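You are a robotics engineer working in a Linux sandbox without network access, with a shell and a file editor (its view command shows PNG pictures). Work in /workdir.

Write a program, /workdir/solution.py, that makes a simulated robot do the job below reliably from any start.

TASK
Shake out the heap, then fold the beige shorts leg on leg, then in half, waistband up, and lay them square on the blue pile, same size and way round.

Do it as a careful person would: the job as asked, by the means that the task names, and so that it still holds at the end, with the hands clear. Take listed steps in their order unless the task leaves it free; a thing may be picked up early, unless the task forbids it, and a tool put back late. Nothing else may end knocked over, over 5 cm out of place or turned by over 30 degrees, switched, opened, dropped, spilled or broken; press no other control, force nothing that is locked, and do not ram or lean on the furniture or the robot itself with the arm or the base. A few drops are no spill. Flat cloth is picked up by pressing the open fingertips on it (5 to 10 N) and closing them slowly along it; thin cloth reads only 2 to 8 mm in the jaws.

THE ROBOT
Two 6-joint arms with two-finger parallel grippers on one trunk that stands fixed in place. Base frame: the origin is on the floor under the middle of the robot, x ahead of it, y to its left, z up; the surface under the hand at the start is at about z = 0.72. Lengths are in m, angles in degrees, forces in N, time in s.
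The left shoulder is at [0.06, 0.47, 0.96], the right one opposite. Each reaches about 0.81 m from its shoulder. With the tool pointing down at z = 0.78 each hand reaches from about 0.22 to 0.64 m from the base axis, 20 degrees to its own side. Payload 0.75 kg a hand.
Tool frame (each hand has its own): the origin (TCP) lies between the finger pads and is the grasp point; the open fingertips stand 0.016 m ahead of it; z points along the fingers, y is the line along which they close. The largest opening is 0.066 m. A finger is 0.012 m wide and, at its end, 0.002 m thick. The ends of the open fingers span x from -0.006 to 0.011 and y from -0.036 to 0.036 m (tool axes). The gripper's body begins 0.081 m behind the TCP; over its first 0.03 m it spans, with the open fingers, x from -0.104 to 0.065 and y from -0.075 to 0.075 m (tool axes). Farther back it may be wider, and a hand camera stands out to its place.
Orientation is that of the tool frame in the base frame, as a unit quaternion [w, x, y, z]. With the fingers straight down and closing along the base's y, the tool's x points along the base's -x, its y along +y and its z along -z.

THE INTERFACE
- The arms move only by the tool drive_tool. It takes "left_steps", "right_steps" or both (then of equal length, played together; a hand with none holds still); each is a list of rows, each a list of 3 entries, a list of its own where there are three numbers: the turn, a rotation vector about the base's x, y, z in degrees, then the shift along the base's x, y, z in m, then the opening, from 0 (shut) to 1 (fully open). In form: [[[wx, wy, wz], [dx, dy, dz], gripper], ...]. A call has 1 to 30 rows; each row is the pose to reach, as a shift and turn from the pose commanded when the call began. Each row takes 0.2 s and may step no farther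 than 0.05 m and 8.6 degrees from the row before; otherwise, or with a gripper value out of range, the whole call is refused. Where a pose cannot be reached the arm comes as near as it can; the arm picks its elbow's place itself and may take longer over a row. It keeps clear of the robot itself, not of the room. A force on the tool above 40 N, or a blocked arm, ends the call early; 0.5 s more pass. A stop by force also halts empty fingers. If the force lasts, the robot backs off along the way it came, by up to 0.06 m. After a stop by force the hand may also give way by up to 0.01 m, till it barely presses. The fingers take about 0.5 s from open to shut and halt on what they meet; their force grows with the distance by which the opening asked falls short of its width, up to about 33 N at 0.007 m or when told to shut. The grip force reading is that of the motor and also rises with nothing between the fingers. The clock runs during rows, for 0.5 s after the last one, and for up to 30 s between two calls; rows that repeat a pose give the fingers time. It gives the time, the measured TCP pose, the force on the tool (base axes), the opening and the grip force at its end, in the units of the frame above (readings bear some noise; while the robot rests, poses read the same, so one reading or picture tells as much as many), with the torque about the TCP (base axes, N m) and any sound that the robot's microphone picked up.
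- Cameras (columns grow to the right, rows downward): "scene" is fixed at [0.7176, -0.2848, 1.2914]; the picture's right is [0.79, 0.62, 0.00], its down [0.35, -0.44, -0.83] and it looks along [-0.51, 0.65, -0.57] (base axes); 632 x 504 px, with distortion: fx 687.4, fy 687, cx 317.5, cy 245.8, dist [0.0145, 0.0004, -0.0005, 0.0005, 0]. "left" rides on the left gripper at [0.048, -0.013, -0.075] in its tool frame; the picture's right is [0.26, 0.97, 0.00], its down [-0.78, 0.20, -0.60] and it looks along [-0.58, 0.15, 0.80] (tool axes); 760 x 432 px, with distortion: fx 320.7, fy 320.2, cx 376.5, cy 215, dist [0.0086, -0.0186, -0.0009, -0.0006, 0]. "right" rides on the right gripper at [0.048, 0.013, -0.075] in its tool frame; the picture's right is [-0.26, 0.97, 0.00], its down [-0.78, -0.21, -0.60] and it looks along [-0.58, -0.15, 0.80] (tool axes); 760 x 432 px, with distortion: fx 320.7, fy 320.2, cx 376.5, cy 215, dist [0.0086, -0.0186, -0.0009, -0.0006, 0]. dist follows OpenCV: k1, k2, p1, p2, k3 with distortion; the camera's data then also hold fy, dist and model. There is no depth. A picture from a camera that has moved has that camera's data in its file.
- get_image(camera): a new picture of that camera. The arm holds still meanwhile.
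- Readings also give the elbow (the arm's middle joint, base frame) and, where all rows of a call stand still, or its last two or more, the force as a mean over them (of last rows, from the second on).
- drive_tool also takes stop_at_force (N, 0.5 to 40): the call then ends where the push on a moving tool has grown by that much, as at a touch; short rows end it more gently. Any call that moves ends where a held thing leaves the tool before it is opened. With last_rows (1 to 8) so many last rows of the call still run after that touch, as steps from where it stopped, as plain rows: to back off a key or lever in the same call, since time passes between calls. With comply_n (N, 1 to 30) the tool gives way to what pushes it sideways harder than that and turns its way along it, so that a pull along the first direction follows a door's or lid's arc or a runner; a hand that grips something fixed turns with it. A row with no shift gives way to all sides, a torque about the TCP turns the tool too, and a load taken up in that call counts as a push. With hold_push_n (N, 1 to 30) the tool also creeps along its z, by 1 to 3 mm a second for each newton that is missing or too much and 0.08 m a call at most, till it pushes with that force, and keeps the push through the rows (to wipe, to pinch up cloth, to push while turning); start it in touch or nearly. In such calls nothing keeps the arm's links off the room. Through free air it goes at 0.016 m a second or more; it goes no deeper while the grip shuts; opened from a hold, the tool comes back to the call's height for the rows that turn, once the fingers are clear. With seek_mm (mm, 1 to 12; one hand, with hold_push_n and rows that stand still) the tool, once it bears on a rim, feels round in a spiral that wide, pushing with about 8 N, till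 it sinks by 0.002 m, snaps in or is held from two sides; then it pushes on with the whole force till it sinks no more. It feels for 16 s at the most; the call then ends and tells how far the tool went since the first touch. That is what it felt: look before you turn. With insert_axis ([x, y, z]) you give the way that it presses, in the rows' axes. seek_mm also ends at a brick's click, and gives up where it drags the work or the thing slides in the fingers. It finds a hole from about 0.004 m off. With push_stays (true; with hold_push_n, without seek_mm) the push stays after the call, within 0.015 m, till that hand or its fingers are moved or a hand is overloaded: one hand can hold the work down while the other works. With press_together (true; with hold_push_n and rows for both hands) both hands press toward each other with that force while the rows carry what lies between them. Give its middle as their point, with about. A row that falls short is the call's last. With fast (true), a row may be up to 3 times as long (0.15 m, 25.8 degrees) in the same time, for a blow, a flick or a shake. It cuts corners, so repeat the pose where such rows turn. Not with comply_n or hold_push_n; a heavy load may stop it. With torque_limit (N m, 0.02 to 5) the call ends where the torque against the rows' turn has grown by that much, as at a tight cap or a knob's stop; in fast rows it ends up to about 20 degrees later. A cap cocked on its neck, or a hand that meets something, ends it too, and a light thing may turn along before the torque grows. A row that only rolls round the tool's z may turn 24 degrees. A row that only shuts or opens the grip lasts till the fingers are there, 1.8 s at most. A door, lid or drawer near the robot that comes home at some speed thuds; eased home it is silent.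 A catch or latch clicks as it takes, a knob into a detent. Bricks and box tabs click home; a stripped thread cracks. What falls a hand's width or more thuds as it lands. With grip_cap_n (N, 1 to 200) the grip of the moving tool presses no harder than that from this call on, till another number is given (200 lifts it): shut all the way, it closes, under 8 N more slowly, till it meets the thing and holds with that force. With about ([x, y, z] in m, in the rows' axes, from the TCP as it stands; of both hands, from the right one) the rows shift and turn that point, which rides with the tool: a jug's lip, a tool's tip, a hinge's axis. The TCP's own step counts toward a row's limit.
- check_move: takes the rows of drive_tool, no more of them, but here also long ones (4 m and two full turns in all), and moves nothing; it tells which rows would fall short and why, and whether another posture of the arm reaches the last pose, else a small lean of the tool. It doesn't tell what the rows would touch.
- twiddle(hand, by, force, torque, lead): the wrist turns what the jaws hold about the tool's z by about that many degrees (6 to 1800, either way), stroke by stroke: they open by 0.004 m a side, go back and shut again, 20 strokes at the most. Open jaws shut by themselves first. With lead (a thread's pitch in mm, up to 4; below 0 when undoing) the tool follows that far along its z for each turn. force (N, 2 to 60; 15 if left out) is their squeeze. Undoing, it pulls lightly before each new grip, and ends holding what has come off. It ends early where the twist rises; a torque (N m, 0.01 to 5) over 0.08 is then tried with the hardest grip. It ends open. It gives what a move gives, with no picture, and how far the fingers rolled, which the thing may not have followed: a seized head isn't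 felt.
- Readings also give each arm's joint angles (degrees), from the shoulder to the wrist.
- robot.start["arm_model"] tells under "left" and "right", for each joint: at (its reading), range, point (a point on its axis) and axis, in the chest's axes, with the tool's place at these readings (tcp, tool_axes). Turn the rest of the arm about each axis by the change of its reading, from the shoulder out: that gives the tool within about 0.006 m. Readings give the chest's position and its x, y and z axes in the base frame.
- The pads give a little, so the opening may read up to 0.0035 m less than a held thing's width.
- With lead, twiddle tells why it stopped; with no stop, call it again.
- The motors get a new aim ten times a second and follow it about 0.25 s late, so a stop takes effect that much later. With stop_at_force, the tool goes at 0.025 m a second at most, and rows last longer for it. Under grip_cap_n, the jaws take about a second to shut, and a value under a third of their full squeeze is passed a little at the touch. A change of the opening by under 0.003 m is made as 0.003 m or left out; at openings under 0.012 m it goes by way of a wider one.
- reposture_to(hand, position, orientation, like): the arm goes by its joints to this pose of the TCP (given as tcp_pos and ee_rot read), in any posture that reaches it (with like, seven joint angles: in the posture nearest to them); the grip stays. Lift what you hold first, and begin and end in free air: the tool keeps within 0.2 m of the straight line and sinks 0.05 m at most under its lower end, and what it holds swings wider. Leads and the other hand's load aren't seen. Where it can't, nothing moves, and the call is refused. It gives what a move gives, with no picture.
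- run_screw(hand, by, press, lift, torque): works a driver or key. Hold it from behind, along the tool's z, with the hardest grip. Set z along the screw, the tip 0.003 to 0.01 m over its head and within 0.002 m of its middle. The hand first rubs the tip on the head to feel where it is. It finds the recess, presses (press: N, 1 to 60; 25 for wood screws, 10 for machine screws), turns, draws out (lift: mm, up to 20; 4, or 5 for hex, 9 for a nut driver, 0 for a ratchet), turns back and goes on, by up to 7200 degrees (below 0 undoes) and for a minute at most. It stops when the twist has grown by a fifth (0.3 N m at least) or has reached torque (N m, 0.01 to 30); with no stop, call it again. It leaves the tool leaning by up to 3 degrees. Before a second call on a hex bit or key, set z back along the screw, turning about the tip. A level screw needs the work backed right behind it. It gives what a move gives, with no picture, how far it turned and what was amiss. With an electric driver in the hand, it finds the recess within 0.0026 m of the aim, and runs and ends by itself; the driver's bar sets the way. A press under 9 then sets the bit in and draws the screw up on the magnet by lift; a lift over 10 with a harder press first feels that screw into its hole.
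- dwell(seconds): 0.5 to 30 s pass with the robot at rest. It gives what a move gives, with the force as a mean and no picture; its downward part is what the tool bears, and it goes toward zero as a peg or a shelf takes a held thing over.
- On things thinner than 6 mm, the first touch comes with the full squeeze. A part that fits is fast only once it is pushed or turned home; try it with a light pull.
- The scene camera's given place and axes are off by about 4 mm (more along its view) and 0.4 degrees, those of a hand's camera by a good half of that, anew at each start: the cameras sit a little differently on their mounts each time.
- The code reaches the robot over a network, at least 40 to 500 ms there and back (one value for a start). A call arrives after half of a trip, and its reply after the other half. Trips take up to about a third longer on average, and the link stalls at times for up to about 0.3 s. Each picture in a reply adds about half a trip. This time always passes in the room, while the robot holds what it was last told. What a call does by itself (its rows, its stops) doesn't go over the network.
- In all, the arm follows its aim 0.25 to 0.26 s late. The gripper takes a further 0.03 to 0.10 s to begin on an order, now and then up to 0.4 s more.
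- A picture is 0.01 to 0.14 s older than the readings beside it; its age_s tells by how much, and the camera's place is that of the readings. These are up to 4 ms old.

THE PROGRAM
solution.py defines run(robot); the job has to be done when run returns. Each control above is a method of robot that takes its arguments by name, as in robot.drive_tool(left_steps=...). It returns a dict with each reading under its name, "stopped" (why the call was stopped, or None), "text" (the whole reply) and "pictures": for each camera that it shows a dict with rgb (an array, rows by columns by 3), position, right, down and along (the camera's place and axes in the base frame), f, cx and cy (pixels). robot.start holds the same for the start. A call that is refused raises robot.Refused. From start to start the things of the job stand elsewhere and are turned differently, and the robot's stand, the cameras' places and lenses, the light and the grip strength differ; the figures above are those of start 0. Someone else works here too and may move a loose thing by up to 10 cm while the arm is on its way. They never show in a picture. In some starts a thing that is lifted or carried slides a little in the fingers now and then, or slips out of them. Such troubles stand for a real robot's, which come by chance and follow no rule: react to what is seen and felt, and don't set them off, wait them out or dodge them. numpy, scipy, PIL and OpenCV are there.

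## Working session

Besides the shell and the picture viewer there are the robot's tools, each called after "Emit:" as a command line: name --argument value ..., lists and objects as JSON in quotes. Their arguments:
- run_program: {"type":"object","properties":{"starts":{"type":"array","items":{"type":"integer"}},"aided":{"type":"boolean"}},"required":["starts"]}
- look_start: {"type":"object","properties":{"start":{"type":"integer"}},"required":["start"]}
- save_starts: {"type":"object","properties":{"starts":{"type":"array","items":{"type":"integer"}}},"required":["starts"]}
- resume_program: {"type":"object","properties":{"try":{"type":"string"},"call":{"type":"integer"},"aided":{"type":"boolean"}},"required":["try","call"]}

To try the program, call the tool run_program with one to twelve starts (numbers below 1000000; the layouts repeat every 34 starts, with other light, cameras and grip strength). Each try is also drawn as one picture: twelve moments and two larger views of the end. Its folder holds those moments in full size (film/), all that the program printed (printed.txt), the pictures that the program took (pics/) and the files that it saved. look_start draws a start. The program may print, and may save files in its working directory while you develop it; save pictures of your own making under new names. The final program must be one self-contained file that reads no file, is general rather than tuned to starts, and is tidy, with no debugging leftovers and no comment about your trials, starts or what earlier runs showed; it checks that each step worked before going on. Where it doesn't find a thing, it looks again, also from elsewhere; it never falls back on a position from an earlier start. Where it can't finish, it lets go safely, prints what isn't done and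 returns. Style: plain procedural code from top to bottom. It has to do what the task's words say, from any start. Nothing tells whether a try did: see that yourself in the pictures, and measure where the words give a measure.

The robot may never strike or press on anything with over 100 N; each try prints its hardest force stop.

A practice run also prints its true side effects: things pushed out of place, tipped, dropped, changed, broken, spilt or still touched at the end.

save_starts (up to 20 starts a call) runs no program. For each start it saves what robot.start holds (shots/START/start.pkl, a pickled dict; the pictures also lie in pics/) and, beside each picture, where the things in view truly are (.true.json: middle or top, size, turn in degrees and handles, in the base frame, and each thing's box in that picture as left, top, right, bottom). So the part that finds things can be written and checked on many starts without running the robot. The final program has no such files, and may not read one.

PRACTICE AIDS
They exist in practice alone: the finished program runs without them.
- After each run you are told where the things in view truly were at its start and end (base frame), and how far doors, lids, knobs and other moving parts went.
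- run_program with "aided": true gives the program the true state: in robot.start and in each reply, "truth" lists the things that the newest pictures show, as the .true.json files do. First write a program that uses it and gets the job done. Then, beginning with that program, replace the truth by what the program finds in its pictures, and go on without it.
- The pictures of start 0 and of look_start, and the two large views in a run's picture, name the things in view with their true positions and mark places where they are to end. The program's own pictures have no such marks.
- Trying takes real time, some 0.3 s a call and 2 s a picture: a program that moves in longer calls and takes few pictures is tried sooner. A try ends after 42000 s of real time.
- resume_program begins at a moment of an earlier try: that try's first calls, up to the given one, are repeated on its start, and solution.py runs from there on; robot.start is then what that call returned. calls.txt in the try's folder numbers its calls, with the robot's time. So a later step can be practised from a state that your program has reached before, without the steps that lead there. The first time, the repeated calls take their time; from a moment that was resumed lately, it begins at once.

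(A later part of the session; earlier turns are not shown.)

```bash
cd /workdir; sed -n 421,810p dev/d_job.py; cat dev/devlib.py dev/e25.py dev/edit.py
```

```text
    for wrist in WRISTS:
        here, twist = S['left'][0], -inverse('left', *S['left'][:2])[0][5]
        move({'left': [dangle(here[:2], here[2] + 0.1, (twist, 0), 0.05),
                       dangle(goal + [0.055, 0.05], 1.41 + over_pile, wrist, 0.08)],
              'right': [way(), rest_way('right')]})
        if not shake(['left'], 2):
            return False
        dev_hang()  # DEV
        move({'left': [dangle(goal + offset @ shear, z, wrist, step) for offset, z, step in curve]})
        for offset, aim, height in peeling:
            move({'left': [dangle(goal + offset @ shear, 0.875, wrist, 0.04)]})
            S['tip'], S['middle'] = None, goal + [0.1, 0.08]
            if not holds(['left']):
                return False
            tag('fan%d' % (100 * offset[1]))  # DEV
            cloth, bare = find_cloth(look({'right': goal + aim}, height))
            for corner in far_corners(cloth, bare, goal)[:1] if cloth is not None else ():
                if pinch({'right': corner_bite('right', corner, 0, 0.018, best_lean=28)}, cloth, 0.72):
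                    S['facing'] = {'left': 90, 'right': 90}
                    return holds(HANDS)
        tag('x')  # DEV
        move({'right': [rest_way('right')]})
    return False


def lay_flat(unroll):
    """Flings the shorts out and lets go; the right hand may first draw them on to unroll. Gives the waistband's ends."""
    lane = free_lane()
    S['middle'] = within(lane, (0.1, 0))
    if not fling(lane):
        return None
    ends = np.array([fingertip(h)[:2] + [-0.03, INSET * SIDE[h]] for h in HANDS])
    if not unroll:
        release(HANDS, BACK)
        return ends
    drag = 0.05 * towards(lane[2] - 90)
    release(['left'], BACK)
    move({'right': [way(S['right'][0] + at(drag, 0.006), rows=4)]})
    release(['right'], BACK)
    return ends + 0.7 * drag


def coverage(bare, left, right):
    """The share of the table that is covered, of what open shorts would cover behind a waistband with these ends."""
    shape = [(0.0, 0.18), (0.2, 0.24), (0.4, 0.24), (0.4, -0.24), (0.2, -0.24), (0.0, -0.18)]
    return 1 - bare[polygon_mask(within(np.r_[(left + right) / 2, heading(left - right) - 90], shape))].mean()


def shake_out():
    """From the heap to shorts that lie open with their waistband towards the robot; gives them and their centre line."""
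    if not (take_first_corner() and take_second_corner()):
        return None
    ends = lay_flat(True)
    for attempt, (least_cover, least_width) in enumerate(((1.0, 1.0), (0.9, 0.368), (0.89, 0.362), (0.87, 0.355))):
        if ends is None:
            put_down(by_corner=attempt > 0)
            break
        tag('flat')  # DEV
        cloth, bare = find_cloth(look({h: S['middle'] + [0.01, 0.16 * SIDE[h]] for h in HANDS}, 0.58))
        if cloth is None:
            break
        left, right = ends = waist_ends(cloth, *ends)
        width, across, down = np.linalg.norm(left - right), unit(left - right), towards(heading(left - right) - 90)
        waist, covered = edge_point(cloth, (left + right) / 2, -down), coverage(bare, left, right)
        length = (edge_point(cloth, waist + (RISE + LEG) * down, down, 0.07) - waist) @ down
        note('flat', left, right, float(width), float(covered)); truth('flat'); note('centre', waist, float(length))  # DEV
        S['tip'] = left, unit(across - down)
        if length > 0.42 and covered > least_cover and least_width < width < 0.395:
            return cloth, waist, down, length
        bites = {h: edge_bite(h, end - SIDE[h] * across * INSET, -down, [heading(-SIDE[h] * across)]) for h, end in zip(HANDS, ends)}
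        if attempt == 3:
            break
        if covered < 0.8 or width > 0.4 or attempt and length < 0.42:
            pinch({'left': bites['left']}, cloth)
            break
        if pinch(bites, cloth):
            ends = lay_flat(attempt and width < 0.362)
    return None


# ---------------------------------------------------------------- folding

def free_table(overlap):
    """How far each cell lies from the table's edge, the basket and the board, whose rim may be overlapped."""
    return depth_in(box_mask(S['fit']['table']) & ~S['clutter'] & ~box_mask(S['fit']['board'], -overlap))


def clearance(room, place, corners):
    """The least room along the outline with these corners at a place."""
    return sample(room, within(place, np.linspace(corners, np.roll(corners, 1, 0), 6))).min()


def doubled_place():
    """Where the doubled shorts are to lie: as near as there is room to where both hands reach their fold line best."""
    room = free_table(0.04)

    def cost(place):
        return (((place - HANDIEST) / [0.03, 0.04, 6]) ** 2).sum() + 3 * np.exp(-clearance(room, place, DOUBLED * [1, 1.1]) / 0.02)

    return min((np.array([x, y, turn]) for x in np.arange(0.56, 0.63, 0.01) for y in np.arange(-0.04, 0.2, 0.01)
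                for turn in range(85, 110, 3)), key=cost)


def folded_place():
    """Where the corner between both folds is to lie so that the shorts trail from there square onto the pile."""
    room, goal, final = free_table(0.01), box_corners(S['pile'])[1], S['pile'][4]

    def cost(place):
        length = np.linalg.norm(goal - place[:2])
        steer = 0.19 * (final - place[2]) / length
        astray = wrap(heading(goal - place[:2]) - (final + place[2]) / 2 - 123 - steer)
        far_left, far_right, near_right = within(place, [(0.335, -0.02), (0.335, -0.25), (0, -0.25)])
        margins = np.r_[clearance(room, place, [(0, 0), (0.34, 0), (0.34, -0.2), (0.26, -0.31), (0, -0.3)]),
                        near_right[0] - NEAREST, 0.77 - distance('left', far_left), 0.77 - distance('right', far_right)]
        return np.exp(-margins / 0.02).sum() + (steer / 25) ** 2 + (astray / 12) ** 2 + length

    return min((np.array([x, y, turn]) for x in np.arange(0.28, 0.52, 0.015) for y in np.arange(0.04, 0.46, 0.015)
                for turn in range(-45, 11, 5)), key=cost)


def hang_and_lay(span, track, lane, lean):
    """Lifts the line between the hands till both halves hang from it, then lays them down along the lane to its start."""
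    tips = [fingertip(h)[:2] for h in HANDS]
    here = np.r_[np.mean(tips, 0), heading(tips[0] - tips[1]) - 90]
    S['facing'] = {h: tool_yaw(h) - here[2] for h in HANDS}
    turning = np.linspace(here, np.r_[within(lane, (0.2 * np.sign(track[0][0]), 0)), lane[2]], 5)
    rising = [(at(turning[1], 0.97), turning[1, 2], 0.05, lean)] + [(at(p, 1.17), p[2], 0.07, 0) for p in turning[2:]]
    if not (carry_between(span, rising) and shake(HANDS, 2)):
        return False
    snap('scene', 'line'); report('hung'); note('span', float(span), float(np.linalg.norm(fingertip('left') - fingertip('right'))))  # DEV
    scale = min(1, (within(lane, (0, span / 2))[0] - STAND) / max(-track[0][0] * towards(lane[2])[0], CELL))
    return carry_between(span, [(at(within(lane, (scale * s, 0)), TABLE + z), lane[2], step, lean) for s, z, step in track])


def take_inseams(waist, down):
    """The right hand draws the waistband up till the left one can pinch both legs; gives how far from their hems it did."""
    across = towards(heading(down) + 90)
    for x, height in PULLS:
        tag('gap%d' % PULLS.index((x, height)))  # DEV
        top = waist + (x - waist[0]) * down
        hem = top + np.sqrt((RISE + LEG - 0.06) ** 2 - height ** 2) * down
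        move({'right': [carry('right', at(xy, TABLE + height), tool_yaw('right'), 0.035) for xy in ((S['right'][0][:2] + top) / 2, top)]})
        report('pull', ['right'])  # DEV
        if not holds(['right']):
            break
        views = look({'left': hem - 0.027 * down}, 0.41, (10,))
        cloth, bare = find_cloth(views)
        if cloth is None:
            continue
        seam = find_inseam(views[0], edge_point(cloth, hem, down, 0.07), down)
        ends = np.array([edge_point(cloth, seam + side * across, down) for side in (0.04, -0.04)])
        inset = HEM + np.ptp(ends @ down) / 2
        line = ends.mean(0) - inset * down + np.outer(np.arange(-0.04, 0.041, CELL), across)
        gap = line[sample(bare, line)]
        middle = (gap if len(gap) else line).mean(0)
        note('inseams', ends.mean(0), float(height), seam, middle, len(gap) * CELL, 'hem', seen_from(np.r_[hem, heading(down)], middle))  # DEV
        if len(gap) * CELL > WIDEST_GAP:
            continue
        if pinch({'left': [middle, middle - 0.002 * down, pinch_tool('left', [middle], [heading(down)], 20)]}):
            if holds(['left'], BOTH_HEMS, BULKY if (x, height) in PULLS[:2] else 0.035):
                return inset + np.ptp(ends @ down) / 4
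            set_back(['left'])
    return None


def fold_legs(cloth, waist, down, length):
    """Takes the shorts up by their centre line, so that leg falls on leg, and lays them down; gives where."""
    bite = ridge_bite('right', waist + 0.004 * towards(heading(down) + 90), -down, heading(down), 0.042)
    if not pinch_layers({'right': bite}, cloth, WHOLE_BAND):
        return None
    length -= (fingertip('right')[:2] - waist) @ down
    inset = take_inseams(waist, down)
    if inset is None:
        return None
    span, place = length - inset, doubled_place()
    lane = np.r_[within(place, (LEG - inset - span / 2 - 0.007, 0.044)), place[2] - 90]
    if not hang_and_lay(span + SLACK, LEG_TRACK, lane, 0):
        return None
    report('laid'); note('place', place)  # DEV
    S['tip'], S['middle'] = (within(place, DOUBLED[-1]), towards(place[2] + 135)), within(place, (-0.06, 0.14))
    release(HANDS, towards(place[2] - 90), 0.004)
    return place


def fold_bites(ends, place):
    """The bites at both ends of the fold line; the left hand turns aside so that the right one has its pads along it."""
    across, yaw = towards(place[2] + 90), place[2] - 90
    inners = [ridge_bite('left', ends[0], -across, yaw, MARGIN, [off]) for off in range(0, 57, 8)]
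    for offs in ((0, 10), (20,), (30,), range(40, 91, 10)):
        for inner in (bite for bite in inners if bite[2] is not None):
            left = touch_point(inner[0] + 0.012 * across, inner[2]), inner[2]
            outer = ridge_bite('right', ends[1], across, yaw, 0.046, offs, left)
            if outer[2] is not None:
                dev_bites(inner, outer)  # DEV
                return {'left': inner, 'right': outer}
    return None


def take_fold_line(planned):
    """The hands pinch all layers at both ends of the line that halves the doubled shorts, if these lie neatly."""
    for attempt in range(2):
        tag('doubled')  # DEV
        cloth, _ = find_cloth(look(dict(zip(HANDS, within(planned, [(0.09, 0.19), (-0.26, 0.15)]))), 0.55 + 0.04 * attempt))
        if cloth is None:
            continue
        place = fold_corner(cloth & ~S['clutter'], planned)
        ends = [edge_point(cloth, within(place, end), towards(place[2] + side))
                for end, side in (((-SLANT, 0), -90), ((SLANT, 0.27), 90))]
        note('doubled', place, seen_from(place, ends), 'true', seen_from(place, np.array(dev_corners())[:, :2]))  # DEV
        note('misfit', float(doubled_misfit(cloth, place)))  # DEV
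        bites = fold_bites(ends, place)
        if bites is None or doubled_misfit(cloth, place) > CRUMPLED and has_time():
            return False
        if pinch_layers(bites, cloth, BOTH_LEGS) or holds(HANDS):
            return True
        for h in HANDS:
            if holds([h]):
                set_back([h])
    return False


def lay_in_half():
    """Lets the shorts fall in half from the fold line between the hands, and lays them down, waistband on top; gives where."""
    span, place = np.linalg.norm(fingertip('left') - fingertip('right')), folded_place()
    if not hang_and_lay(span + SLACK / 2, HALF_TRACK, np.r_[within(place, (0, -0.135)), place[2]], 33):
        return None
    report('over'); note('place', place)  # DEV
    S['tip'], S['middle'] = (within(place, (RISE, -0.18)), towards(place[2] - 20)), within(place, (0.13, -0.14))
    release(['right'], towards(place[2] - 135), 0.004)
    return place


def see_folded(corner):
    """Where the folded shorts lie, whose corner the left hand holds, how far their outline is off the pile's, and their map."""
    tag('folded')  # DEV
    hand = np.r_[fingertip('left')[:2], corner[2]]
    guess = np.r_[within(hand, S['pile'][2:4] * [0.5, -0.5] - [0.03, -0.04]), corner[2]]
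    behind_hand = box_mask(np.r_[within(hand, (0, 0.1)), 0.28, 0.4, corner[2]])
    for height in (0.56, 0.62):
        views = look({'right': S['middle'] + [0.02, 0.03]}, height)
        cloth, place = find_cloth(views)[0], find_shape(views, guess, hand[:2], 1)
        if cloth is not None:
            note('folded', place, 'grip', seen_from(place, hand[:2]), float(misfit(cloth, within(place, S['shape']), behind_hand))); truth('folded')  # DEV
            return place, misfit(cloth, within(place, S['shape']), behind_hand), cloth
    return guess, np.inf, None


def fold_half(doubled):
    """Folds the doubled shorts in half, once more if they land untidily; gives where they lie and whether they are neat."""
    if not take_fold_line(doubled):
        return None, False
    for attempt in range(2):
        corner = lay_in_half()
        if corner is None:
            return None, False
        place, astray, cloth = see_folded(corner)
        astray = dev_astray(astray, attempt)  # DEV
        if astray < UNTIDY or attempt or cloth is None:
            break
        edge = edge_point(cloth, within(place, (-S['pile'][2] / 2, -0.07)), -towards(place[2]))
        if not pinch({'right': edge_bite('right', edge, -towards(place[2]), [place[2] + 90])}):
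            break
    return place, astray < UNTIDY


# ---------------------------------------------------------------- stacking

def see_pile():
    """Finds where the pile's top is now; whether it was seen."""
    tag('pile')  # DEV
    guess = place_of(S['pile'])
    for swing in (SWING / 2, 0, SWING):
        kind = top_view(look({'left': guess[:2]}, 0.58, (swing,), ['right'])[0], TABLE + PILE_HEIGHT - 0.005)
        seen = np.float32(np.isin(kind, (BLUE, GREY_BLUE))) - (kind == GREEN) - np.float32(0.8) * (kind == TAN)
        place = best_fit(seen, S['shape'], guess, guess[:2], 0.3, 60)
        note('pile', place - guess, float(seen[polygon_mask(within(place, S['shape']))].mean()))  # DEV
        if seen[polygon_mask(within(place, S['shape']))].mean() > 0.4:
            S['pile'][[0, 1, 4]] = place
            S['fit']['board'][:2] += (place - guess)[:2]
            return True
    return False


def tow_path(lead, place):
    """Where to draw the point lead so that the cloth trails from place onto the pile: the places on the way, and the miss."""
    grip, goal = seen_from(place, lead), place_of(S['pile']) + SPRING_BACK
    arm = grip - HEAVIEST
    trail = np.linalg.norm(arm) + 0.007 / np.linalg.norm(arm)

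    def follow(x):
        points, turns = [lead], [place[2]]
        for steer in np.interp(np.linspace(0, 5, 20), range(6), x[1:]):
            points.append(points[-1] + x[0] / 20 * towards(turns[-1] + heading(arm) + steer))
            turns.append(turns[-1] + x[0] / 20 * (np.degrees(towards(steer)[1] / trail) + DRIFT))
        last = np.r_[within(np.r_[points[-1], turns[-1]], -grip), turns[-1]]
        return np.c_[points, turns], (last - goal) * [1, 1, 0.003]

    length = np.linalg.norm((goal - place)[:2]) + 0.01
    best = least_squares(lambda x: np.r_[follow(x)[1] / 0.003, x / [0.3, 60, 60, 60, 50, 35, 25]], np.r_[length, np.zeros(6)],
                         bounds=([0] + [-60] * 6, [1.7 * length + 0.05] + [60] * 6), x_scale=[0.1] + [20] * 6, max_nfev=30)
    track, miss = follow(best.x)
    return track, np.linalg.norm(miss)


def tow(place):
    """Draws the folded shorts onto the pile by what the left hand holds, steering by the right hand's camera."""
    slope, grip = depth_in(box_mask(S['pile'])), seen_from(place, fingertip('left')[:2])
    yaw, lag = tool_yaw('left') - place[2], np.zeros(2)
    tag('carry')  # DEV
    for rows in (8, 7, 8, 10, 14, 20):
        lead = fingertip('left')[:2]
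        track, miss = tow_path(lead, place)
        if np.linalg.norm(track[-1, :2] - lead) < 0.005 or not holds(['left']):
            break
        stops = track[rows:0:-max(1, int(0.035 / np.linalg.norm(track[1, :2] - lead)))][::-1]
        heights = TABLE + np.interp(sample(slope, stops), (-0.12, -0.06), (0.035, PILE_HEIGHT + LIFT))
        move({'left': [carry('left', at(stop[:2] + lag, z), yaw + stop[2]) for stop, z in zip(stops, heights)]})
        hand = np.r_[fingertip('left')[:2], stops[-1, 2]]
        lag = np.clip(lag + (stops[-1] - hand)[:2], -0.012, 0.012)
        place = find_shape([watch()], np.r_[within(hand, -grip), hand[2]], hand[:2], 4, lifted=True)
        note('towed', float(miss), 'aim', stops[-1], 'hand', fingertip('left'), 'seen', place, 'grip', seen_from(place, hand[:2]))  # DEV
    move({'left': [carry('left', at(fingertip('left')[:2] + lag, TABLE + PILE_HEIGHT + 0.024), yaw + place[2], 0.02)]})
    release(['left'], towards(place[2] + 165), 0.004)
    return place


def stack(place):
    """Brings the folded shorts square onto the pile; gives None when they lie there, else what is amiss."""
    for attempt in range(3):
        if holds(['left']):
            place = tow(place)
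        tag('end')  # DEV
        views = look({'left': place[:2]}, 0.56, (SWING, 0), ['right'])
        place = find_shape(views, place, place[:2], 0.3)
        miss = np.abs(seen_from(place_of(S['pile']), within(place, S['shape'])) - S['shape']).max()
        note('stacked', place - place_of(S['pile']), float(miss), TR.get('folded blue shorts', {}).get('centre')); truth('end'); snap('scene', 'final')  # DEV
        D['place'] = place  # DEV
        if miss < NEAT:
            blue = np.all([top_view(view, TABLE + PILE_HEIGHT / 2) == BLUE for view in views], axis=0)
            return 'the blue pile has shifted' if blobs(blue & box_mask(S['pile'], 0.12) & ~box_mask(S['pile'], 0.02)) else None
        corner = within(place, S['pile'][2:4] * [-0.5, 0.5] - [0, 0.04])
        if attempt == 2 or tow_path(corner, place)[1] > 0.015:
            break
        level = TABLE + (PILE_HEIGHT + 0.01) * sample(box_mask(S['pile'], 0.015), corner + BITE * towards(place[2]))
        pinch({'left': edge_bite('left', corner, -towards(place[2]), [place[2] + 90, place[2] - 90])}, level=level)
    return 'the folded shorts lie %.1f cm off the pile' % (100 * miss)


# ---------------------------------------------------------------- the job

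def fold_and_stack():
    """Gives None when the shorts lie folded on the pile, else what is left undone."""
    while has_time():
        flat = shake_out()
        doubled = fold_legs(*flat) if flat else None
        place, neat = fold_half(doubled) if doubled is not None and see_pile() else (None, False)
        if neat:
            return stack(place)
        if place is not None and not has_time():
            return stack(place) or 'the shorts lie on the pile, but they are not folded neatly'
        put_down()
    return 'the shorts could not be folded neatly, and they are not on the pile'


def do_job():
    """Gives a list of what is left undone."""
    if not survey():
        return ['the table, the pile or the heap was not found, so the shorts are neither folded nor stacked']
    if S['basket'] is None:
        return [fold_and_stack()]
    home = place_of(S['basket'])
    slide_basket(far_corner())
    undone = [fold_and_stack()]
    see_basket()
    if not slide_basket(home):
        undone.append('the basket was not seen back in its place')
    return undone


def run(robot):
    S.update(robot=robot, reply=robot.start, tip=None, facing={},
             fit={'scene': np.zeros(6), 'left': np.zeros(12), 'right': np.zeros(12)})
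    S['sent'] = {h: reading(h) for h in HANDS}
    for h in HANDS:
        S[h] = measured(h) + [1.0]
    dev_start()  # DEV
    undone = do_job()
    move({h: [rest_way(h)] for h in HANDS})
    for what in filter(None, undone):
        print('Not done: %s.' % what)
import time,pickle,warnings
warnings.filterwarnings('ignore')
T0=time.time(); TR={}; LOG=[]; D={'tag':'survey'}
def note(*a):
    with open('log.txt','a') as f: print('[%d|%.1f]'%(time.time()-T0,S['reply']['time_s']),*[np.round(x,3).tolist() if isinstance(x,(np.ndarray,float)) else x for x in a],file=f)
def report(tag,hands=HANDS):
    r=S['reply']
    for h in hands:
        m=measured(h); note(tag,h,m[0],'err',np.round((m[0]-S[h][0])*1000).astype(int),'r',np.round(np.degrees((S[h][1].inv()*m[1]).as_rotvec()),1),'Fz',r[h+'_force'][2],'w',r[h+'_width']*1000,'g',r[h+'_grasp_force'])
def absorb(r):
    for t in r.get('truth',[]) or []:
        if t['name'].startswith('folded') and t['centre'][2]<0.745: continue
        TR[t['name']]=t
def truth(tag=''):
    t=TR.get('beige shorts')
    if t: note('  TRUTH',tag,t['own_corners'],'neck',t['neck'],'top',t['top_z'],'open',t['lies_open'],{k:v for k,v in t.items() if k not in('name','box','own_corners','neck','centre','top_z','lies_open','corners')} or '',t['corners'] if tag in('folded','end') else '')
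    return t
def tag(t): D['tag']=t
def record(h,r,tag=None):
    absorb(r)
    LOG.append(dict(h=h,tag=tag or D['tag'],truth=dict(TR),t=S['reply']['time_s'],reply={k:v for k,v in S['reply'].items() if k not in('pictures','text','truth')}))
    pickle.dump(LOG,open('log.pkl','wb'))
    pickle.dump({k:v for k,v in S.items() if k in('fit','near','shape','basket','pile','middle','hints')},open('state.pkl','wb'))
def snap(h,tag):
    r=S['robot'].get_image(camera=h); record(h,r,tag); return truth(tag) if any(t['name']=='beige shorts' for t in r.get('truth') or []) else None
def dev_start():
    robot=S['robot']
    for h in HANDS+('scene',): record(h,robot.start,'start')
    D['v']=v=int(abs(robot.start['left_tcp_pos'][0])*1e4); globals().update(variant(v)); note('start',v,variant(v))
def dev_corner(corners,idx,every=None,held=None):
    t=TR.get('beige shorts')
    def miss(c): return min(np.linalg.norm(c['point']-t['own_corners'][i][:2]) for i in idx) if t else 0
    truth(D['tag'])
    for c in (corners if every is None else every)[:6]: note('   corner','*' if miss(c)<.033 else ' ',c['point'],*(('tip',) if 'angle' not in c else (round(c['angle']),'round',round(roundness(c),1))),'span',0. if held is None else float(np.linalg.norm(at(c['point'],TABLE)-held)))
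    if corners and miss(corners[0])>0.033: note('VISION WRONG',corners[0]['point'])
    return [c for c in corners if miss(c)<=0.033]
def dev_corners(): return TR['beige shorts']['own_corners']+[TR['beige shorts']['neck']] if 'beige shorts' in TR else np.zeros((4,3))
def dev_hang(): pass
def dev_bites(*a): note('bites',[(b[0].round(3).tolist(),None if b[2] is None else (round(heading(b[2].apply([-1,0,0]))),round(np.degrees(np.arccos(-.99999*b[2].apply(UP)[2]))))) for b in a])
def dev_astray(a,attempt): return a
DEV_END=560
def variant(v):
    return {'PATIENCE':700,'EXP':v%2==0}
class DevStop(Exception): pass
_record=record
def record(*a):
    _record(*a)
    if S['reply']['time_s']>DEV_END+40*(D['tag'] in('basket','carry','end','final')) and not globals().get('MOCK'): raise DevStop
_dc=dev_corner
def dev_corner(corners,idx,every=None,held=None):
    r=_dc(corners,idx,every,held)
    if every is None: LOG[-1]['corners']=corners
    D['good']=r
    return r
_so=shake_out
def shake_out():
    D['restarts']=D.get('restarts',-1)+1; note('PASS',D['restarts'])
    return _so()
def dev_astray(a,attempt):
    if attempt==0 and D['v']%4==1 and not D.get('soft'): D['soft']=1; note('SOFT',float(a)); return 0.05
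    return a
def fans(side):
    goal = np.array([max(0.33, S['near'] + 0.14), min(0.05, box_corners(S['fit']['board'])[:, 1].min() - 0.24)])
    shear = np.array([[1, max(0.05 - goal[1], 0) / 0.55], [0, 1]])
    over_pile = PILE_HEIGHT * (goal[1] < 0.05)
    curve = (((-0.033, 0.295), 1.37 + 1.5 * over_pile, 0.1), ((-0.043, 0.32), 1.26 + over_pile, 0.08), ((0.06, 0.04), 1.09, 0.07),
             ((0.1, -0.072), 1.02, 0.06), ((0.2, -0.077), 0.95, 0.05), ((0.275, -0.07), 0.875, 0.04))
    peeling = (((0.285, 0.03), (-0.01, -0.075), 0.4), ((0.25, 0.16), (0.02, -0.11), 0.43))
    tw=[-80,-125,-35,10,55,100,145]; hit=None
    for wrist in [(t,-30) for t in tw]+[None]:
        last=wrist is None
        if last:
            if hit is None: return False
            wrist=hit
        here, twist = S['left'][0], -inverse('left', *S['left'][:2])[0][5]
        move({'left': [dangle(here[:2], here[2] + 0.1, (twist, 0), 0.05), dangle(goal + [0.055, 0.05], 1.41 + over_pile, wrist, 0.08)], 'right': [way(), rest_way('right')]})
        if not shake(['left'], 2): return False
        move({'left': [dangle(goal + offset @ shear, z, wrist, step) for offset, z, step in curve]})
        for offset, aim, height in peeling:
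            move({'left': [dangle(goal + offset @ shear, 0.875, wrist, 0.04)]})
            S['tip'], S['middle'] = None, goal + [0.1, 0.08]
            if not holds(['left']): return False
            tag('fan%d' % (100 * offset[1]))
            cloth, bare = find_cloth(look({'right': goal + aim}, height))
            cs=far_corners(cloth, bare, goal) if cloth is not None else []
            good=bool(cs) and bool(D['good']) and D['good'][0] is cs[0]
            LOG[-1]['exp']=(side,wrist)
            note('EXP',side,wrist[0],D['tag'],'good' if good else 'false' if cs else 'none',round(roundness(cs[0]),1) if cs else '')
            if good:
                if last and pinch({'right': corner_bite('right', cs[0], 0, 0.018, best_lean=28)}, cloth, 0.72):
                    S['facing'] = {'left': 90, 'right': 90}; return holds(HANDS)
                hit=wrist; break
        tag('x'); move({'right': [rest_way('right')]})
    return False
_ts=take_second_corner
def take_second_corner():
    return fans(D.pop('side')) if 'side' in D else _ts()
_fs=fold_and_stack
def fold_and_stack():
    if EXP:
        n=D['v']//2
        for _ in range(3 if globals().get('MOCK') else 99):
            flat=shake_out()
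            if not flat: put_down(); continue
            cloth,waist,down,_=flat; n+=1; k=1 if n%2 else -1; across=towards(heading(down)+90)
            S['tip']=waist+k*0.19*across,unit(k*across-down); D['side']='L' if k>0 else 'R'; note('FORCED',D['side'])
        return None
    r=_fs(); note('RESULT',r)
    if S['reply']['time_s']<DEV_END-130 and 'place' in D:
        place=D['place']; corner=within(place,S['pile'][2:4]*[-0.5,0.5]-[0,0.04])
        tag('forced')
        ok=pinch({'left':edge_bite('left',corner,-towards(place[2]),[place[2]+90,place[2]-90])},level=TABLE+(PILE_HEIGHT+0.01)*sample(box_mask(S['pile'],0.015),corner+BITE*towards(place[2])))
        note('FORCED',ok)
        if ok:
            put_down(); r=_fs(); note('RESULT',r)
    return r
_run=run
def run(robot):
    try: _run(robot)
    except DevStop: print('dev stop')
import re
def swap(s,name,new):
    m=re.search(r'^def %s\(.*?(?=^def |^# ----|\Z)'%name,s,re.S|re.M); assert m,name
    return s[:m.start()]+(new.strip('\n')+'\n\n\n' if new else '')+s[m.end():]
def rep(s,a,b):
    assert s.count(a)==1,(s.count(a),a)
    return s.replace(a,b)
```

```bash
cd /workdir; for f in a_arm b_see c_find d_job; do cp dev/$f.py dev/${f}_029.py; done; for r in 026 027 028 029; do for d in runs/${r}_start*; do s=${d##*start}; grep -h '] stacked' $d/log.txt | sed "s/^/$r $s L$((s%34)) /" | cut -c1-110; done; done
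```

```text
026 153 L17 [4473|232.8] stacked [-0.006, -0.002, -2.73] 0.013 [0.386, 0.39, 0.752]
026 153 L17 [4659|247.3] stacked [-0.008, -0.002, -2.73] 0.015 [0.386, 0.39, 0.752]
026 153 L17 [4840|261.7] stacked [-0.008, -0.002, -2.73] 0.015 [0.386, 0.39, 0.752]
026 88 L20 [4868|242.1] stacked [-0.005, -0.006, -3.294] 0.014 [0.382, 0.601, 0.752]
026 88 L20 [5067|257.3] stacked [-0.007, -0.008, -3.294] 0.016 [0.382, 0.601, 0.752]
026 88 L20 [5269|272.0] stacked [-0.007, -0.006, -2.294] 0.014 [0.382, 0.601, 0.752]
026 90 L22 [4839|250.2] stacked [-0.003, -0.007, -0.959] 0.008 [0.437, 0.405, 0.752]
026 90 L22 [5056|266.2] stacked [0.003, -0.003, 0.041] 0.003 [0.437, 0.406, 0.752]
027 181 L11 [4645|259.3] stacked [-0.007, -0.003, -1.607] 0.011 [0.388, 0.518, 0.752]
027 188 L18 [5202|281.8] stacked [-0.026, -0.001, -2.398] 0.032 [0.461, 0.508, 0.752]
027 189 L19 [4422|230.7] stacked [-0.008, 0.005, -4.168] 0.021 [0.441, 0.588, 0.752]
027 193 L23 [4139|218.9] stacked [0.003, -0.006, 0.013] 0.007 [0.461, 0.523, 0.752]
027 195 L25 [4216|236.8] stacked [-0.001, -0.003, 0.211] 0.004 [0.391, 0.566, 0.752]
027 198 L28 [5211|295.8] stacked [-0.003, -0.001, 2.33] 0.009 [0.43, 0.509, 0.752]
027 200 L30 [5458|299.4] stacked [-0.019, 0.006, -4.145] 0.031 [0.386, 0.465, 0.752]
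028 204 L0 [1691|289.1] stacked [0.003, -0.004, 1.498] 0.009 [0.416, 0.541, 0.752]
028 205 L1 [1321|207.8] stacked [-0.002, -0.003, 0.177] 0.003 [0.399, 0.534, 0.752]
028 206 L2 [1569|241.5] stacked [-0.002, -0.005, 1.24] 0.008 [0.447, 0.387, 0.752]
028 206 L2 [3331|496.2] stacked [-0.007, -0.004, -0.434] 0.007 [0.43, 0.411, 0.752]
028 207 L3 [1792|282.4] stacked [0.007, -0.002, 2.976] 0.014 [0.457, 0.426, 0.752]
028 211 L7 [1668|291.2] stacked [-0.002, -0.008, -0.749] 0.009 [0.384, 0.602, 0.752]
028 217 L13 [1412|217.9] stacked [0.003, 0.0, 0.018] 0.003 [0.493, 0.538, 0.752]
028 221 L17 [1579|235.7] stacked [-0.013, 0.003, -5.159] 0.028 [0.386, 0.39, 0.752]
028 221 L17 [3327|513.1] stacked [-0.008, -0.005, 0.319] 0.007 [0.39, 0.391, 0.752]
028 224 L20 [1614|267.0] stacked [-0.006, -0.008, -0.742] 0.009 [0.432, 0.579, 0.752]
028 226 L22 [1596|233.9] stacked [-0.004, -0.007, -2.036] 0.011 [0.437, 0.405, 0.752]
028 233 L29 [1787|299.7] stacked [-0.009, -0.008, -4.37] 0.023 [0.457, 0.619, 0.752]
029 12 L12 [1537|235.1] stacked [-0.004, -0.004, -1.807] 0.009 [0.403, 0.417, 0.752]
029 17 L17 [1363|225.6] stacked [-0.007, -0.004, 0.017] 0.006 [0.386, 0.39, 0.752]
029 2 L2 [1671|241.9] stacked [-0.024, 0.013, -8.491] 0.051 [0.447, 0.387, 0.752]
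029 5 L5 [3672|529.6] stacked [-0.014, 0.006, -4.187] 0.027 [0.441, 0.372, 0.752]
029 6 L6 [1811|294.3] stacked [0.003, -0.005, 0.879] 0.008 [0.4, 0.631, 0.752]
029 8 L8 [1899|299.5] stacked [-0.002, 0.001, -1.681] 0.006 [0.39, 0.534, 0.752]
```

```bash
cd /workdir; cat dev/t_size.py; cat dev/mock.py | head -120; nproc
```

```text
from t_tow import *
from t_gap import groups
run=int(sys.argv[1]); ims=[]
for s in map(int,sys.argv[2].split(',')):
    G=groups(run,s,'pile')
    if not G or not groups(run,s,'folded'): continue
    pile=find_pile([settle(V(e)) for e in G[-1]]); S['pile']=fit_box(pile); S['goal']=S['pile'][[0,1,4]]; S['shape']=seen_from(S['goal'],outline(pile)); A=seen_from(S['goal'],box_corners(S['pile'])[1]); out=[]
    for g in groups(run,s,'folded')+groups(run,s,'end'):
        W=[settle(V(e)) for e in g]; t=g[-1]['truth']['beige shorts']; c=np.array(t['own_corners'])[:,:2]; k=kabsch(IDEAL+A,np.array([(c[0]+c[1])/2,(c[2]+c[3])/2,t['neck'][:2]])); tg=g[0]['tag']
        if tg=='end':
            guess=S['goal']; p=find_shape(W,guess,guess[:2],.3); m=blobs(morph((cloth_evidence(W,.772)>0)&box_mask(S['pile'],.05),cv2.MORPH_OPEN,.004))[0]; q=seen_from(S['goal'],outline(m)); b=g[-1]['truth'].get('folded blue shorts'); B=np.r_[b['centre'][:2],b['yaw']+90]; Q=seen_from(B,np.array(t['corners'])[:,:2])
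            out.append('E out n,r,f,l %s true %s'%((np.r_[-q.min(0),q.max(0)]*1000-[139,155]*2).round().astype(int).tolist(),(np.r_[-Q.min(0),Q.max(0)]*1000-[139,158]*2).round().astype(int).tolist()))
        else:
            h=fingertip('left')[:2]; a=k[2]-10; guess=np.r_[within(np.r_[h,a],-A-[.033,-.02]),a]; p=find_shape(W,guess,h,1); m=find_cloth(W)[0]; ln=outline(m); ln=ln[np.linalg.norm(ln-h,axis=1)>.13]; C=np.array(t['corners'])[:,:2]
            out.append('F %s true %s fill %.2f %.2f'%((np.ptp(seen_from(p,ln),axis=0)*1000).round(),(np.linalg.norm(C-np.roll(C,1,0),axis=1)*1000).round(),m[polygon_mask(within(p,S['shape']))].mean(),polygon_mask(within(p,S['shape']))[m].mean()))
        im=rgbmap(W,.772 if tg=='end' else .732); poly(im,within(p,S['shape']),(255,0,0)); poly(im,outline(m),(255,255,0)); poly(im,np.array(t['corners'])[:,:2],(0,255,255)); im=np.pad(im,((0,200),(0,200),(0,0))); ims.append(lab(cv2.resize(pic(im,p[0]-.24,p[0]+.24,p[1]-.24,p[1]+.24),(480,480)),str(s)))
    print(s,' | '.join(out).replace(', ',','))
mont(ims,'/workdir/tmp/a.png',int(sys.argv[3]),int(sys.argv[4]))
import sys,pickle,json,numpy as np,os,time
from scipy.spatial.transform import Rotation as Rot
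sys.path.insert(0,'/workdir/dev')
import lib0
from u import runlog,load
from t_arm import gap
FAULT=float(os.environ.get('FAULT',0))
class R:
    class Refused(Exception): pass
    def __init__(s,n):
        s.start=pickle.load(open(f'/workdir/shots/{n%34}/start.pkl','rb')); s.r=dict(s.start); s.n=n; s.L=[]; import glob; d=sorted(glob.glob(f'/workdir/runs/02[5-7]_start{n}'))[-1]; s.state=pickle.load(open(d+'/state.pkl','rb')); s.log=pickle.load(open(d+'/log.pkl','rb')); s.txt=open(d+'/log.txt').read()
        s.c={h:(np.array(s.r[h+'_tcp_pos']),Rot.from_quat(np.roll(s.r[h+'_ee_rot'],-1))) for h in('left','right')}; s.t=time.time()
    def drive_tool(s,fast=False,**k):
        r=dict(s.r); n=0; T={}
        if time.time()-s.t>1.2: print('   compute',round(time.time()-s.t,1),g['D']['tag'])
        assert not (fast and 'hold_push_n' in k)
        for h in('left','right'):
            rows=k.get(h+'_steps')
            if rows is None: continue
            assert 1<=len(rows)<=30 and n in(0,len(rows)); n=len(rows)
            p0,R0=s.c[h];pp,RR=p0,R0;bad=0
            for w,d,gr in rows:
                p=p0+d;Q=Rot.from_rotvec(np.radians(w))*R0
                assert np.linalg.norm(p-pp)<=(0.15 if fast else 0.05) and np.degrees((Q*RR.inv()).magnitude())<=(25.8 if fast else 8.6)
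                if not lib0.ok(h,p,Q) and not bad: print(s.n,'t',round(r['time_s'],1),g['D']['tag'],'unreach',h,p.round(3),lib0.ik(h,p,Q));bad=1
                pp,RR=p,Q; T.setdefault(h,[]).append((p,Q))
                if 'clutter' in g['S'] and g['D']['tag'] not in('survey','basket') and not bad and not g['clears_clutter'](*g['with_errors'](h,p,Q,1)): print(s.n,'t',round(r['time_s'],1),g['D']['tag'],'clutter',h,p.round(3));bad=1
            if 'hold_push_n' in k: p=p-[0,0,0.003]
            s.c[h]=(p-[0,0,0.005*('hold_push_n' in k)],Q)
            r[h+'_tcp_pos']=p.tolist();r[h+'_ee_rot']=lib0.r2q(Q);r[h+'_width']=max(gr*0.066,(0.003 if g.get('LT')=='heap' else 0.005) if np.random.rand()>=FAULT else np.random.choice([0,0.002,0.012]))
        gs=[gap(*[T[h][i] if h in T else s.c[h] for h in('left','right')]) for i in range(n)]; gg=min(gs)
        if gg[0]<.115: i=gs.index(gg); print(s.n,'t',round(r['time_s'],1),g['D']['tag'],'gap',gg,'row',i,'/',n,'end',gs[-1][0],[(T[h][i] if h in T else s.c[h])[0].round(2) for h in('left','right')])
        if s.L: r.update({k:v for k,v in s.L[0]['reply'].items() if 'joint' in k})
        r['time_s']+=0.2*n+0.7;s.r=r;s.t=time.time();return dict(r)
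    def get_image(s,camera):
        s.r['time_s']+=0.3
        return {'pictures':{camera:s.start['pictures'][camera]},'truth':[]}
def fake(g):
    real=g['find_cloth']; rp=g['find_pile']; S=g['S']; A=np.array
    def find_cloth(views):
        t=g['LT']=g['D']['tag']
        if t=='heap':
            w=A(r.W[3][:2]) if not g['D'].get('restarts') else S['middle']+[-.1,-.05]; sg=1 if w[0]>S['middle'][0] else -1; w=w+sg*0.016*g['towards'](18)
            P=[w,w+sg*.15*g['towards'](153),w+sg*.21*g['towards'](198),w+sg*.15*g['towards'](243)]
        if t[:3]=='fan': h=g['fingertip']('left')[:2]; P=[h+[0,-.1],h+[-.285,-.02],h+[-.24,.2],h+[-.1,.15]]
        D=A([(-.278,0),(0,0),(.2,.04),(.2,.305),(0,.28),(-.278,.185)]); F=np.r_[D[1:],(D*[1,-1])[:0:-1]]
        if t=='flat': a,b=g['ENDS']; g['FP']=np.r_[(a+b)/2,g['heading'](a-b)-90]; P=g['within'](g['FP'],F+[.278,0])
        if t[:3]=='gap': F[[1,-1],1]=0; P=g['within'](g['FP'],F+[.14-.035*int(t[3]),0])
        if t=='doubled': P=g['within'](g['doubled_place'](),g['DOUBLED'])
        if t=='folded': P=g['within'](g['folded_place'](),[[0,0],[.275,0],[.275,-.18],[.21,-.2],[.21,-.31],[0,-.27]])
        m=g['polygon_mask'](A(P)); return m,~m
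    def survey():
        S.update(r.state); S['fit']['left'][:]=0; S['fit']['right'][:]=0
        r.W=[e for e in r.log if e['tag']=='survey'][-1]['truth']['beige shorts']['own_corners']; S['middle']=np.mean(r.W,0)[:2]
        import re; S['basket']=A(eval(re.search(r'survey \S+ (\[.*?\]|None)',r.txt).group(1))); S['clutter']=g['box_mask'](S['basket'],0.008); return True
    g['survey']=survey
    g['find_cloth']=find_cloth; g['cloth_shift']=lambda *a:np.zeros(2); g['find_pile']=lambda v:rp(v) if g['D']['tag']=='survey' else g['box_mask'](S['pile'])
    rb=g['basket_evidence']; g['basket_evidence']=lambda v:rb(v) if g['D']['tag']=='survey' else np.float32(g['box_mask'](S['basket']))*2-1
    tv=g['top_view']; g['top_view']=lambda v,z,l='kind':np.where(g['box_mask'](S['pile']),3,1) if g['D']['tag']=='pile' else tv(v,z,l)
    g['settle']=lambda v:v; g['find_shape']=lambda v,gs,p,k,lifted=0:gs; g['MOCK']=1; g['misfit']=lambda *a:0.01; g['waist_ends']=lambda c,a,b:[(a+b)/2+k*.19*g['unit'](a-b) for k in(1,-1)]; g['find_inseam']=lambda v,p,d:p; lf=g['lay_flat']; g['lay_flat']=lambda u:g.update(ENDS=lf(u)) or g['ENDS']
os.makedirs('/workdir/tmp/m'+sys.argv[1],exist_ok=True); os.chdir('/workdir/tmp/m'+sys.argv[1])
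for n in map(int,sys.argv[1:]):
    if os.path.exists('log.txt'): os.remove('log.txt')
    np.random.seed(n); g={};exec(compile(open('/workdir/solution.py').read(),'/workdir/solution.py','exec'),g); r=R(n); fake(g); g['run'](r); print(n,'time',round(r.r['time_s']),g['D']['tag']); os.system('grep -E "[0-9]] (place|NO LOOK|no tool|RESULT|FORCED)" log.txt | uniq -f1 | cut -c1-150')
2
```

```bash
cd /workdir; ls runs/029_start2; ls runs/029_start2/pics | head -12; head -c 1500 runs/029_start2/calls.txt; echo; tail -3 runs/029_start2/calls.txt | cut -c1-300; cat runs/029_start2/printed.txt | head; grep -h "] inseams" runs/02[6-9]*/log.txt | wc -l; for d in runs/02[6-9]_start*; do n=$(grep -c '] inseams' $d/log.txt); m=$(grep -c '] laid left' $d/log.txt); echo -n "${d#runs/}:$n/$m "; done
```

```text
calls.txt
film
film.png
log.pkl
log.txt
pics
printed.txt
solution.py
state.pkl
000_left.json
000_left.png
000_right.json
000_right.png
000_scene.json
000_scene.png
002_left.json
002_left.png
003_right.json
003_right.png
005_left.json
005_left.png
1 1.8 s drive_tool
2 1.9 s get_image
3 2.0 s get_image
4 3.4 s drive_tool
5 3.5 s get_image
6 3.5 s get_image
7 5.6 s drive_tool
8 5.6 s get_image
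9 5.7 s get_image
10 7.6 s drive_tool
11 7.7 s get_image
12 7.8 s get_image
13 9.4 s drive_tool
14 9.5 s get_image
15 9.6 s get_image
16 14.3 s drive_tool
17 18.1 s drive_tool
18 21.1 s drive_tool
19 24.1 s drive_tool
20 26.9 s drive_tool
21 26.9 s get_image
22 30.8 s drive_tool
23 30.9 s get_image
24 32.3 s drive_tool
25 32.3 s get_image
26 34.2 s drive_tool
27 34.2 s get_image
28 35.3 s drive_tool
29 37.4 s drive_tool
30 39.8 s drive_tool
31 41.4 s drive_tool
32 44.5 s drive_tool
33 46.6 s drive_tool
34 51.0 s drive_tool
35 52.4 s drive_tool
36 56.0 s drive_tool
37 56.0 s get_image
38 59.2 s drive_tool
39 59.3 s get_image
40 60.5 s drive_tool
41 62.1 s drive_tool
42 64.3 s drive_tool
43 69.1 s drive_tool
44 70.6 s drive_tool
45 73.0 s drive_tool
46 74.5 s drive_tool
47 76.8 s drive_tool
48 76.8 s get_image
49 80.5 s drive_tool
50 83.0 s drive_tool
51 84.4 s drive_tool
52 87.0 s drive_tool
53 91.1 s drive_tool
54 91.1 s get_image
55 91.2 s get_image
56 95.5 s drive_tool
57 95.5 s get_image
58 95.7 s get_image
59 96.7 s drive_tool
60 98.8 s drive_tool
61 100.9 s drive_tool
62 102.5 s drive_tool
63 104.0 s drive_tool
64 105.7 s drive_tool
65 107.9 s drive_tool
66 107.9 s get_image
67 112.1 s drive_tool
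68 114.7 s drive_tool
69 117.2 s drive_tool
70 117.3 s get_image
71 117.4 s get_image
72 120.9 s drive_tool
73 120.9 s get_image
74 
309 568.7 s drive_tool
310 571.0 s drive_tool
311 571.1 s get_image
dev stop
50
026_start109:0/0 026_start138:1/1 026_start141:1/1 026_start142:1/1 026_start153:1/1 026_start165:1/1 026_start46:4/1 026_start55:1/1 026_start71:1/1 026_start72:1/1 026_start88:1/1 026_start90:2/1 027_start179:0/0 027_start181:1/1 027_start185:1/1 027_start188:1/1 027_start189:1/1 027_start193:1/1 027_start194:1/1 027_start195:1/1 027_start198:1/1 027_start200:1/1 027_start202:1/1 027_start203:1/0 028_start204:1/1 028_start205:1/1 028_start206:2/2 028_start207:2/1 028_start209:2/1 028_start210:0/0 028_start211:1/1 028_start217:1/1 028_start221:2/2 028_start224:1/1 028_start226:2/1 028_start233:1/1 029_start0:0/0 029_start12:1/1 029_start13:0/0 029_start15:0/0 029_start17:1/1 029_start2:1/1 029_start3:0/0 029_start5:3/2 029_start6:1/1 029_start7:0/0 029_start8:1/1 029_start9:0/0 
```

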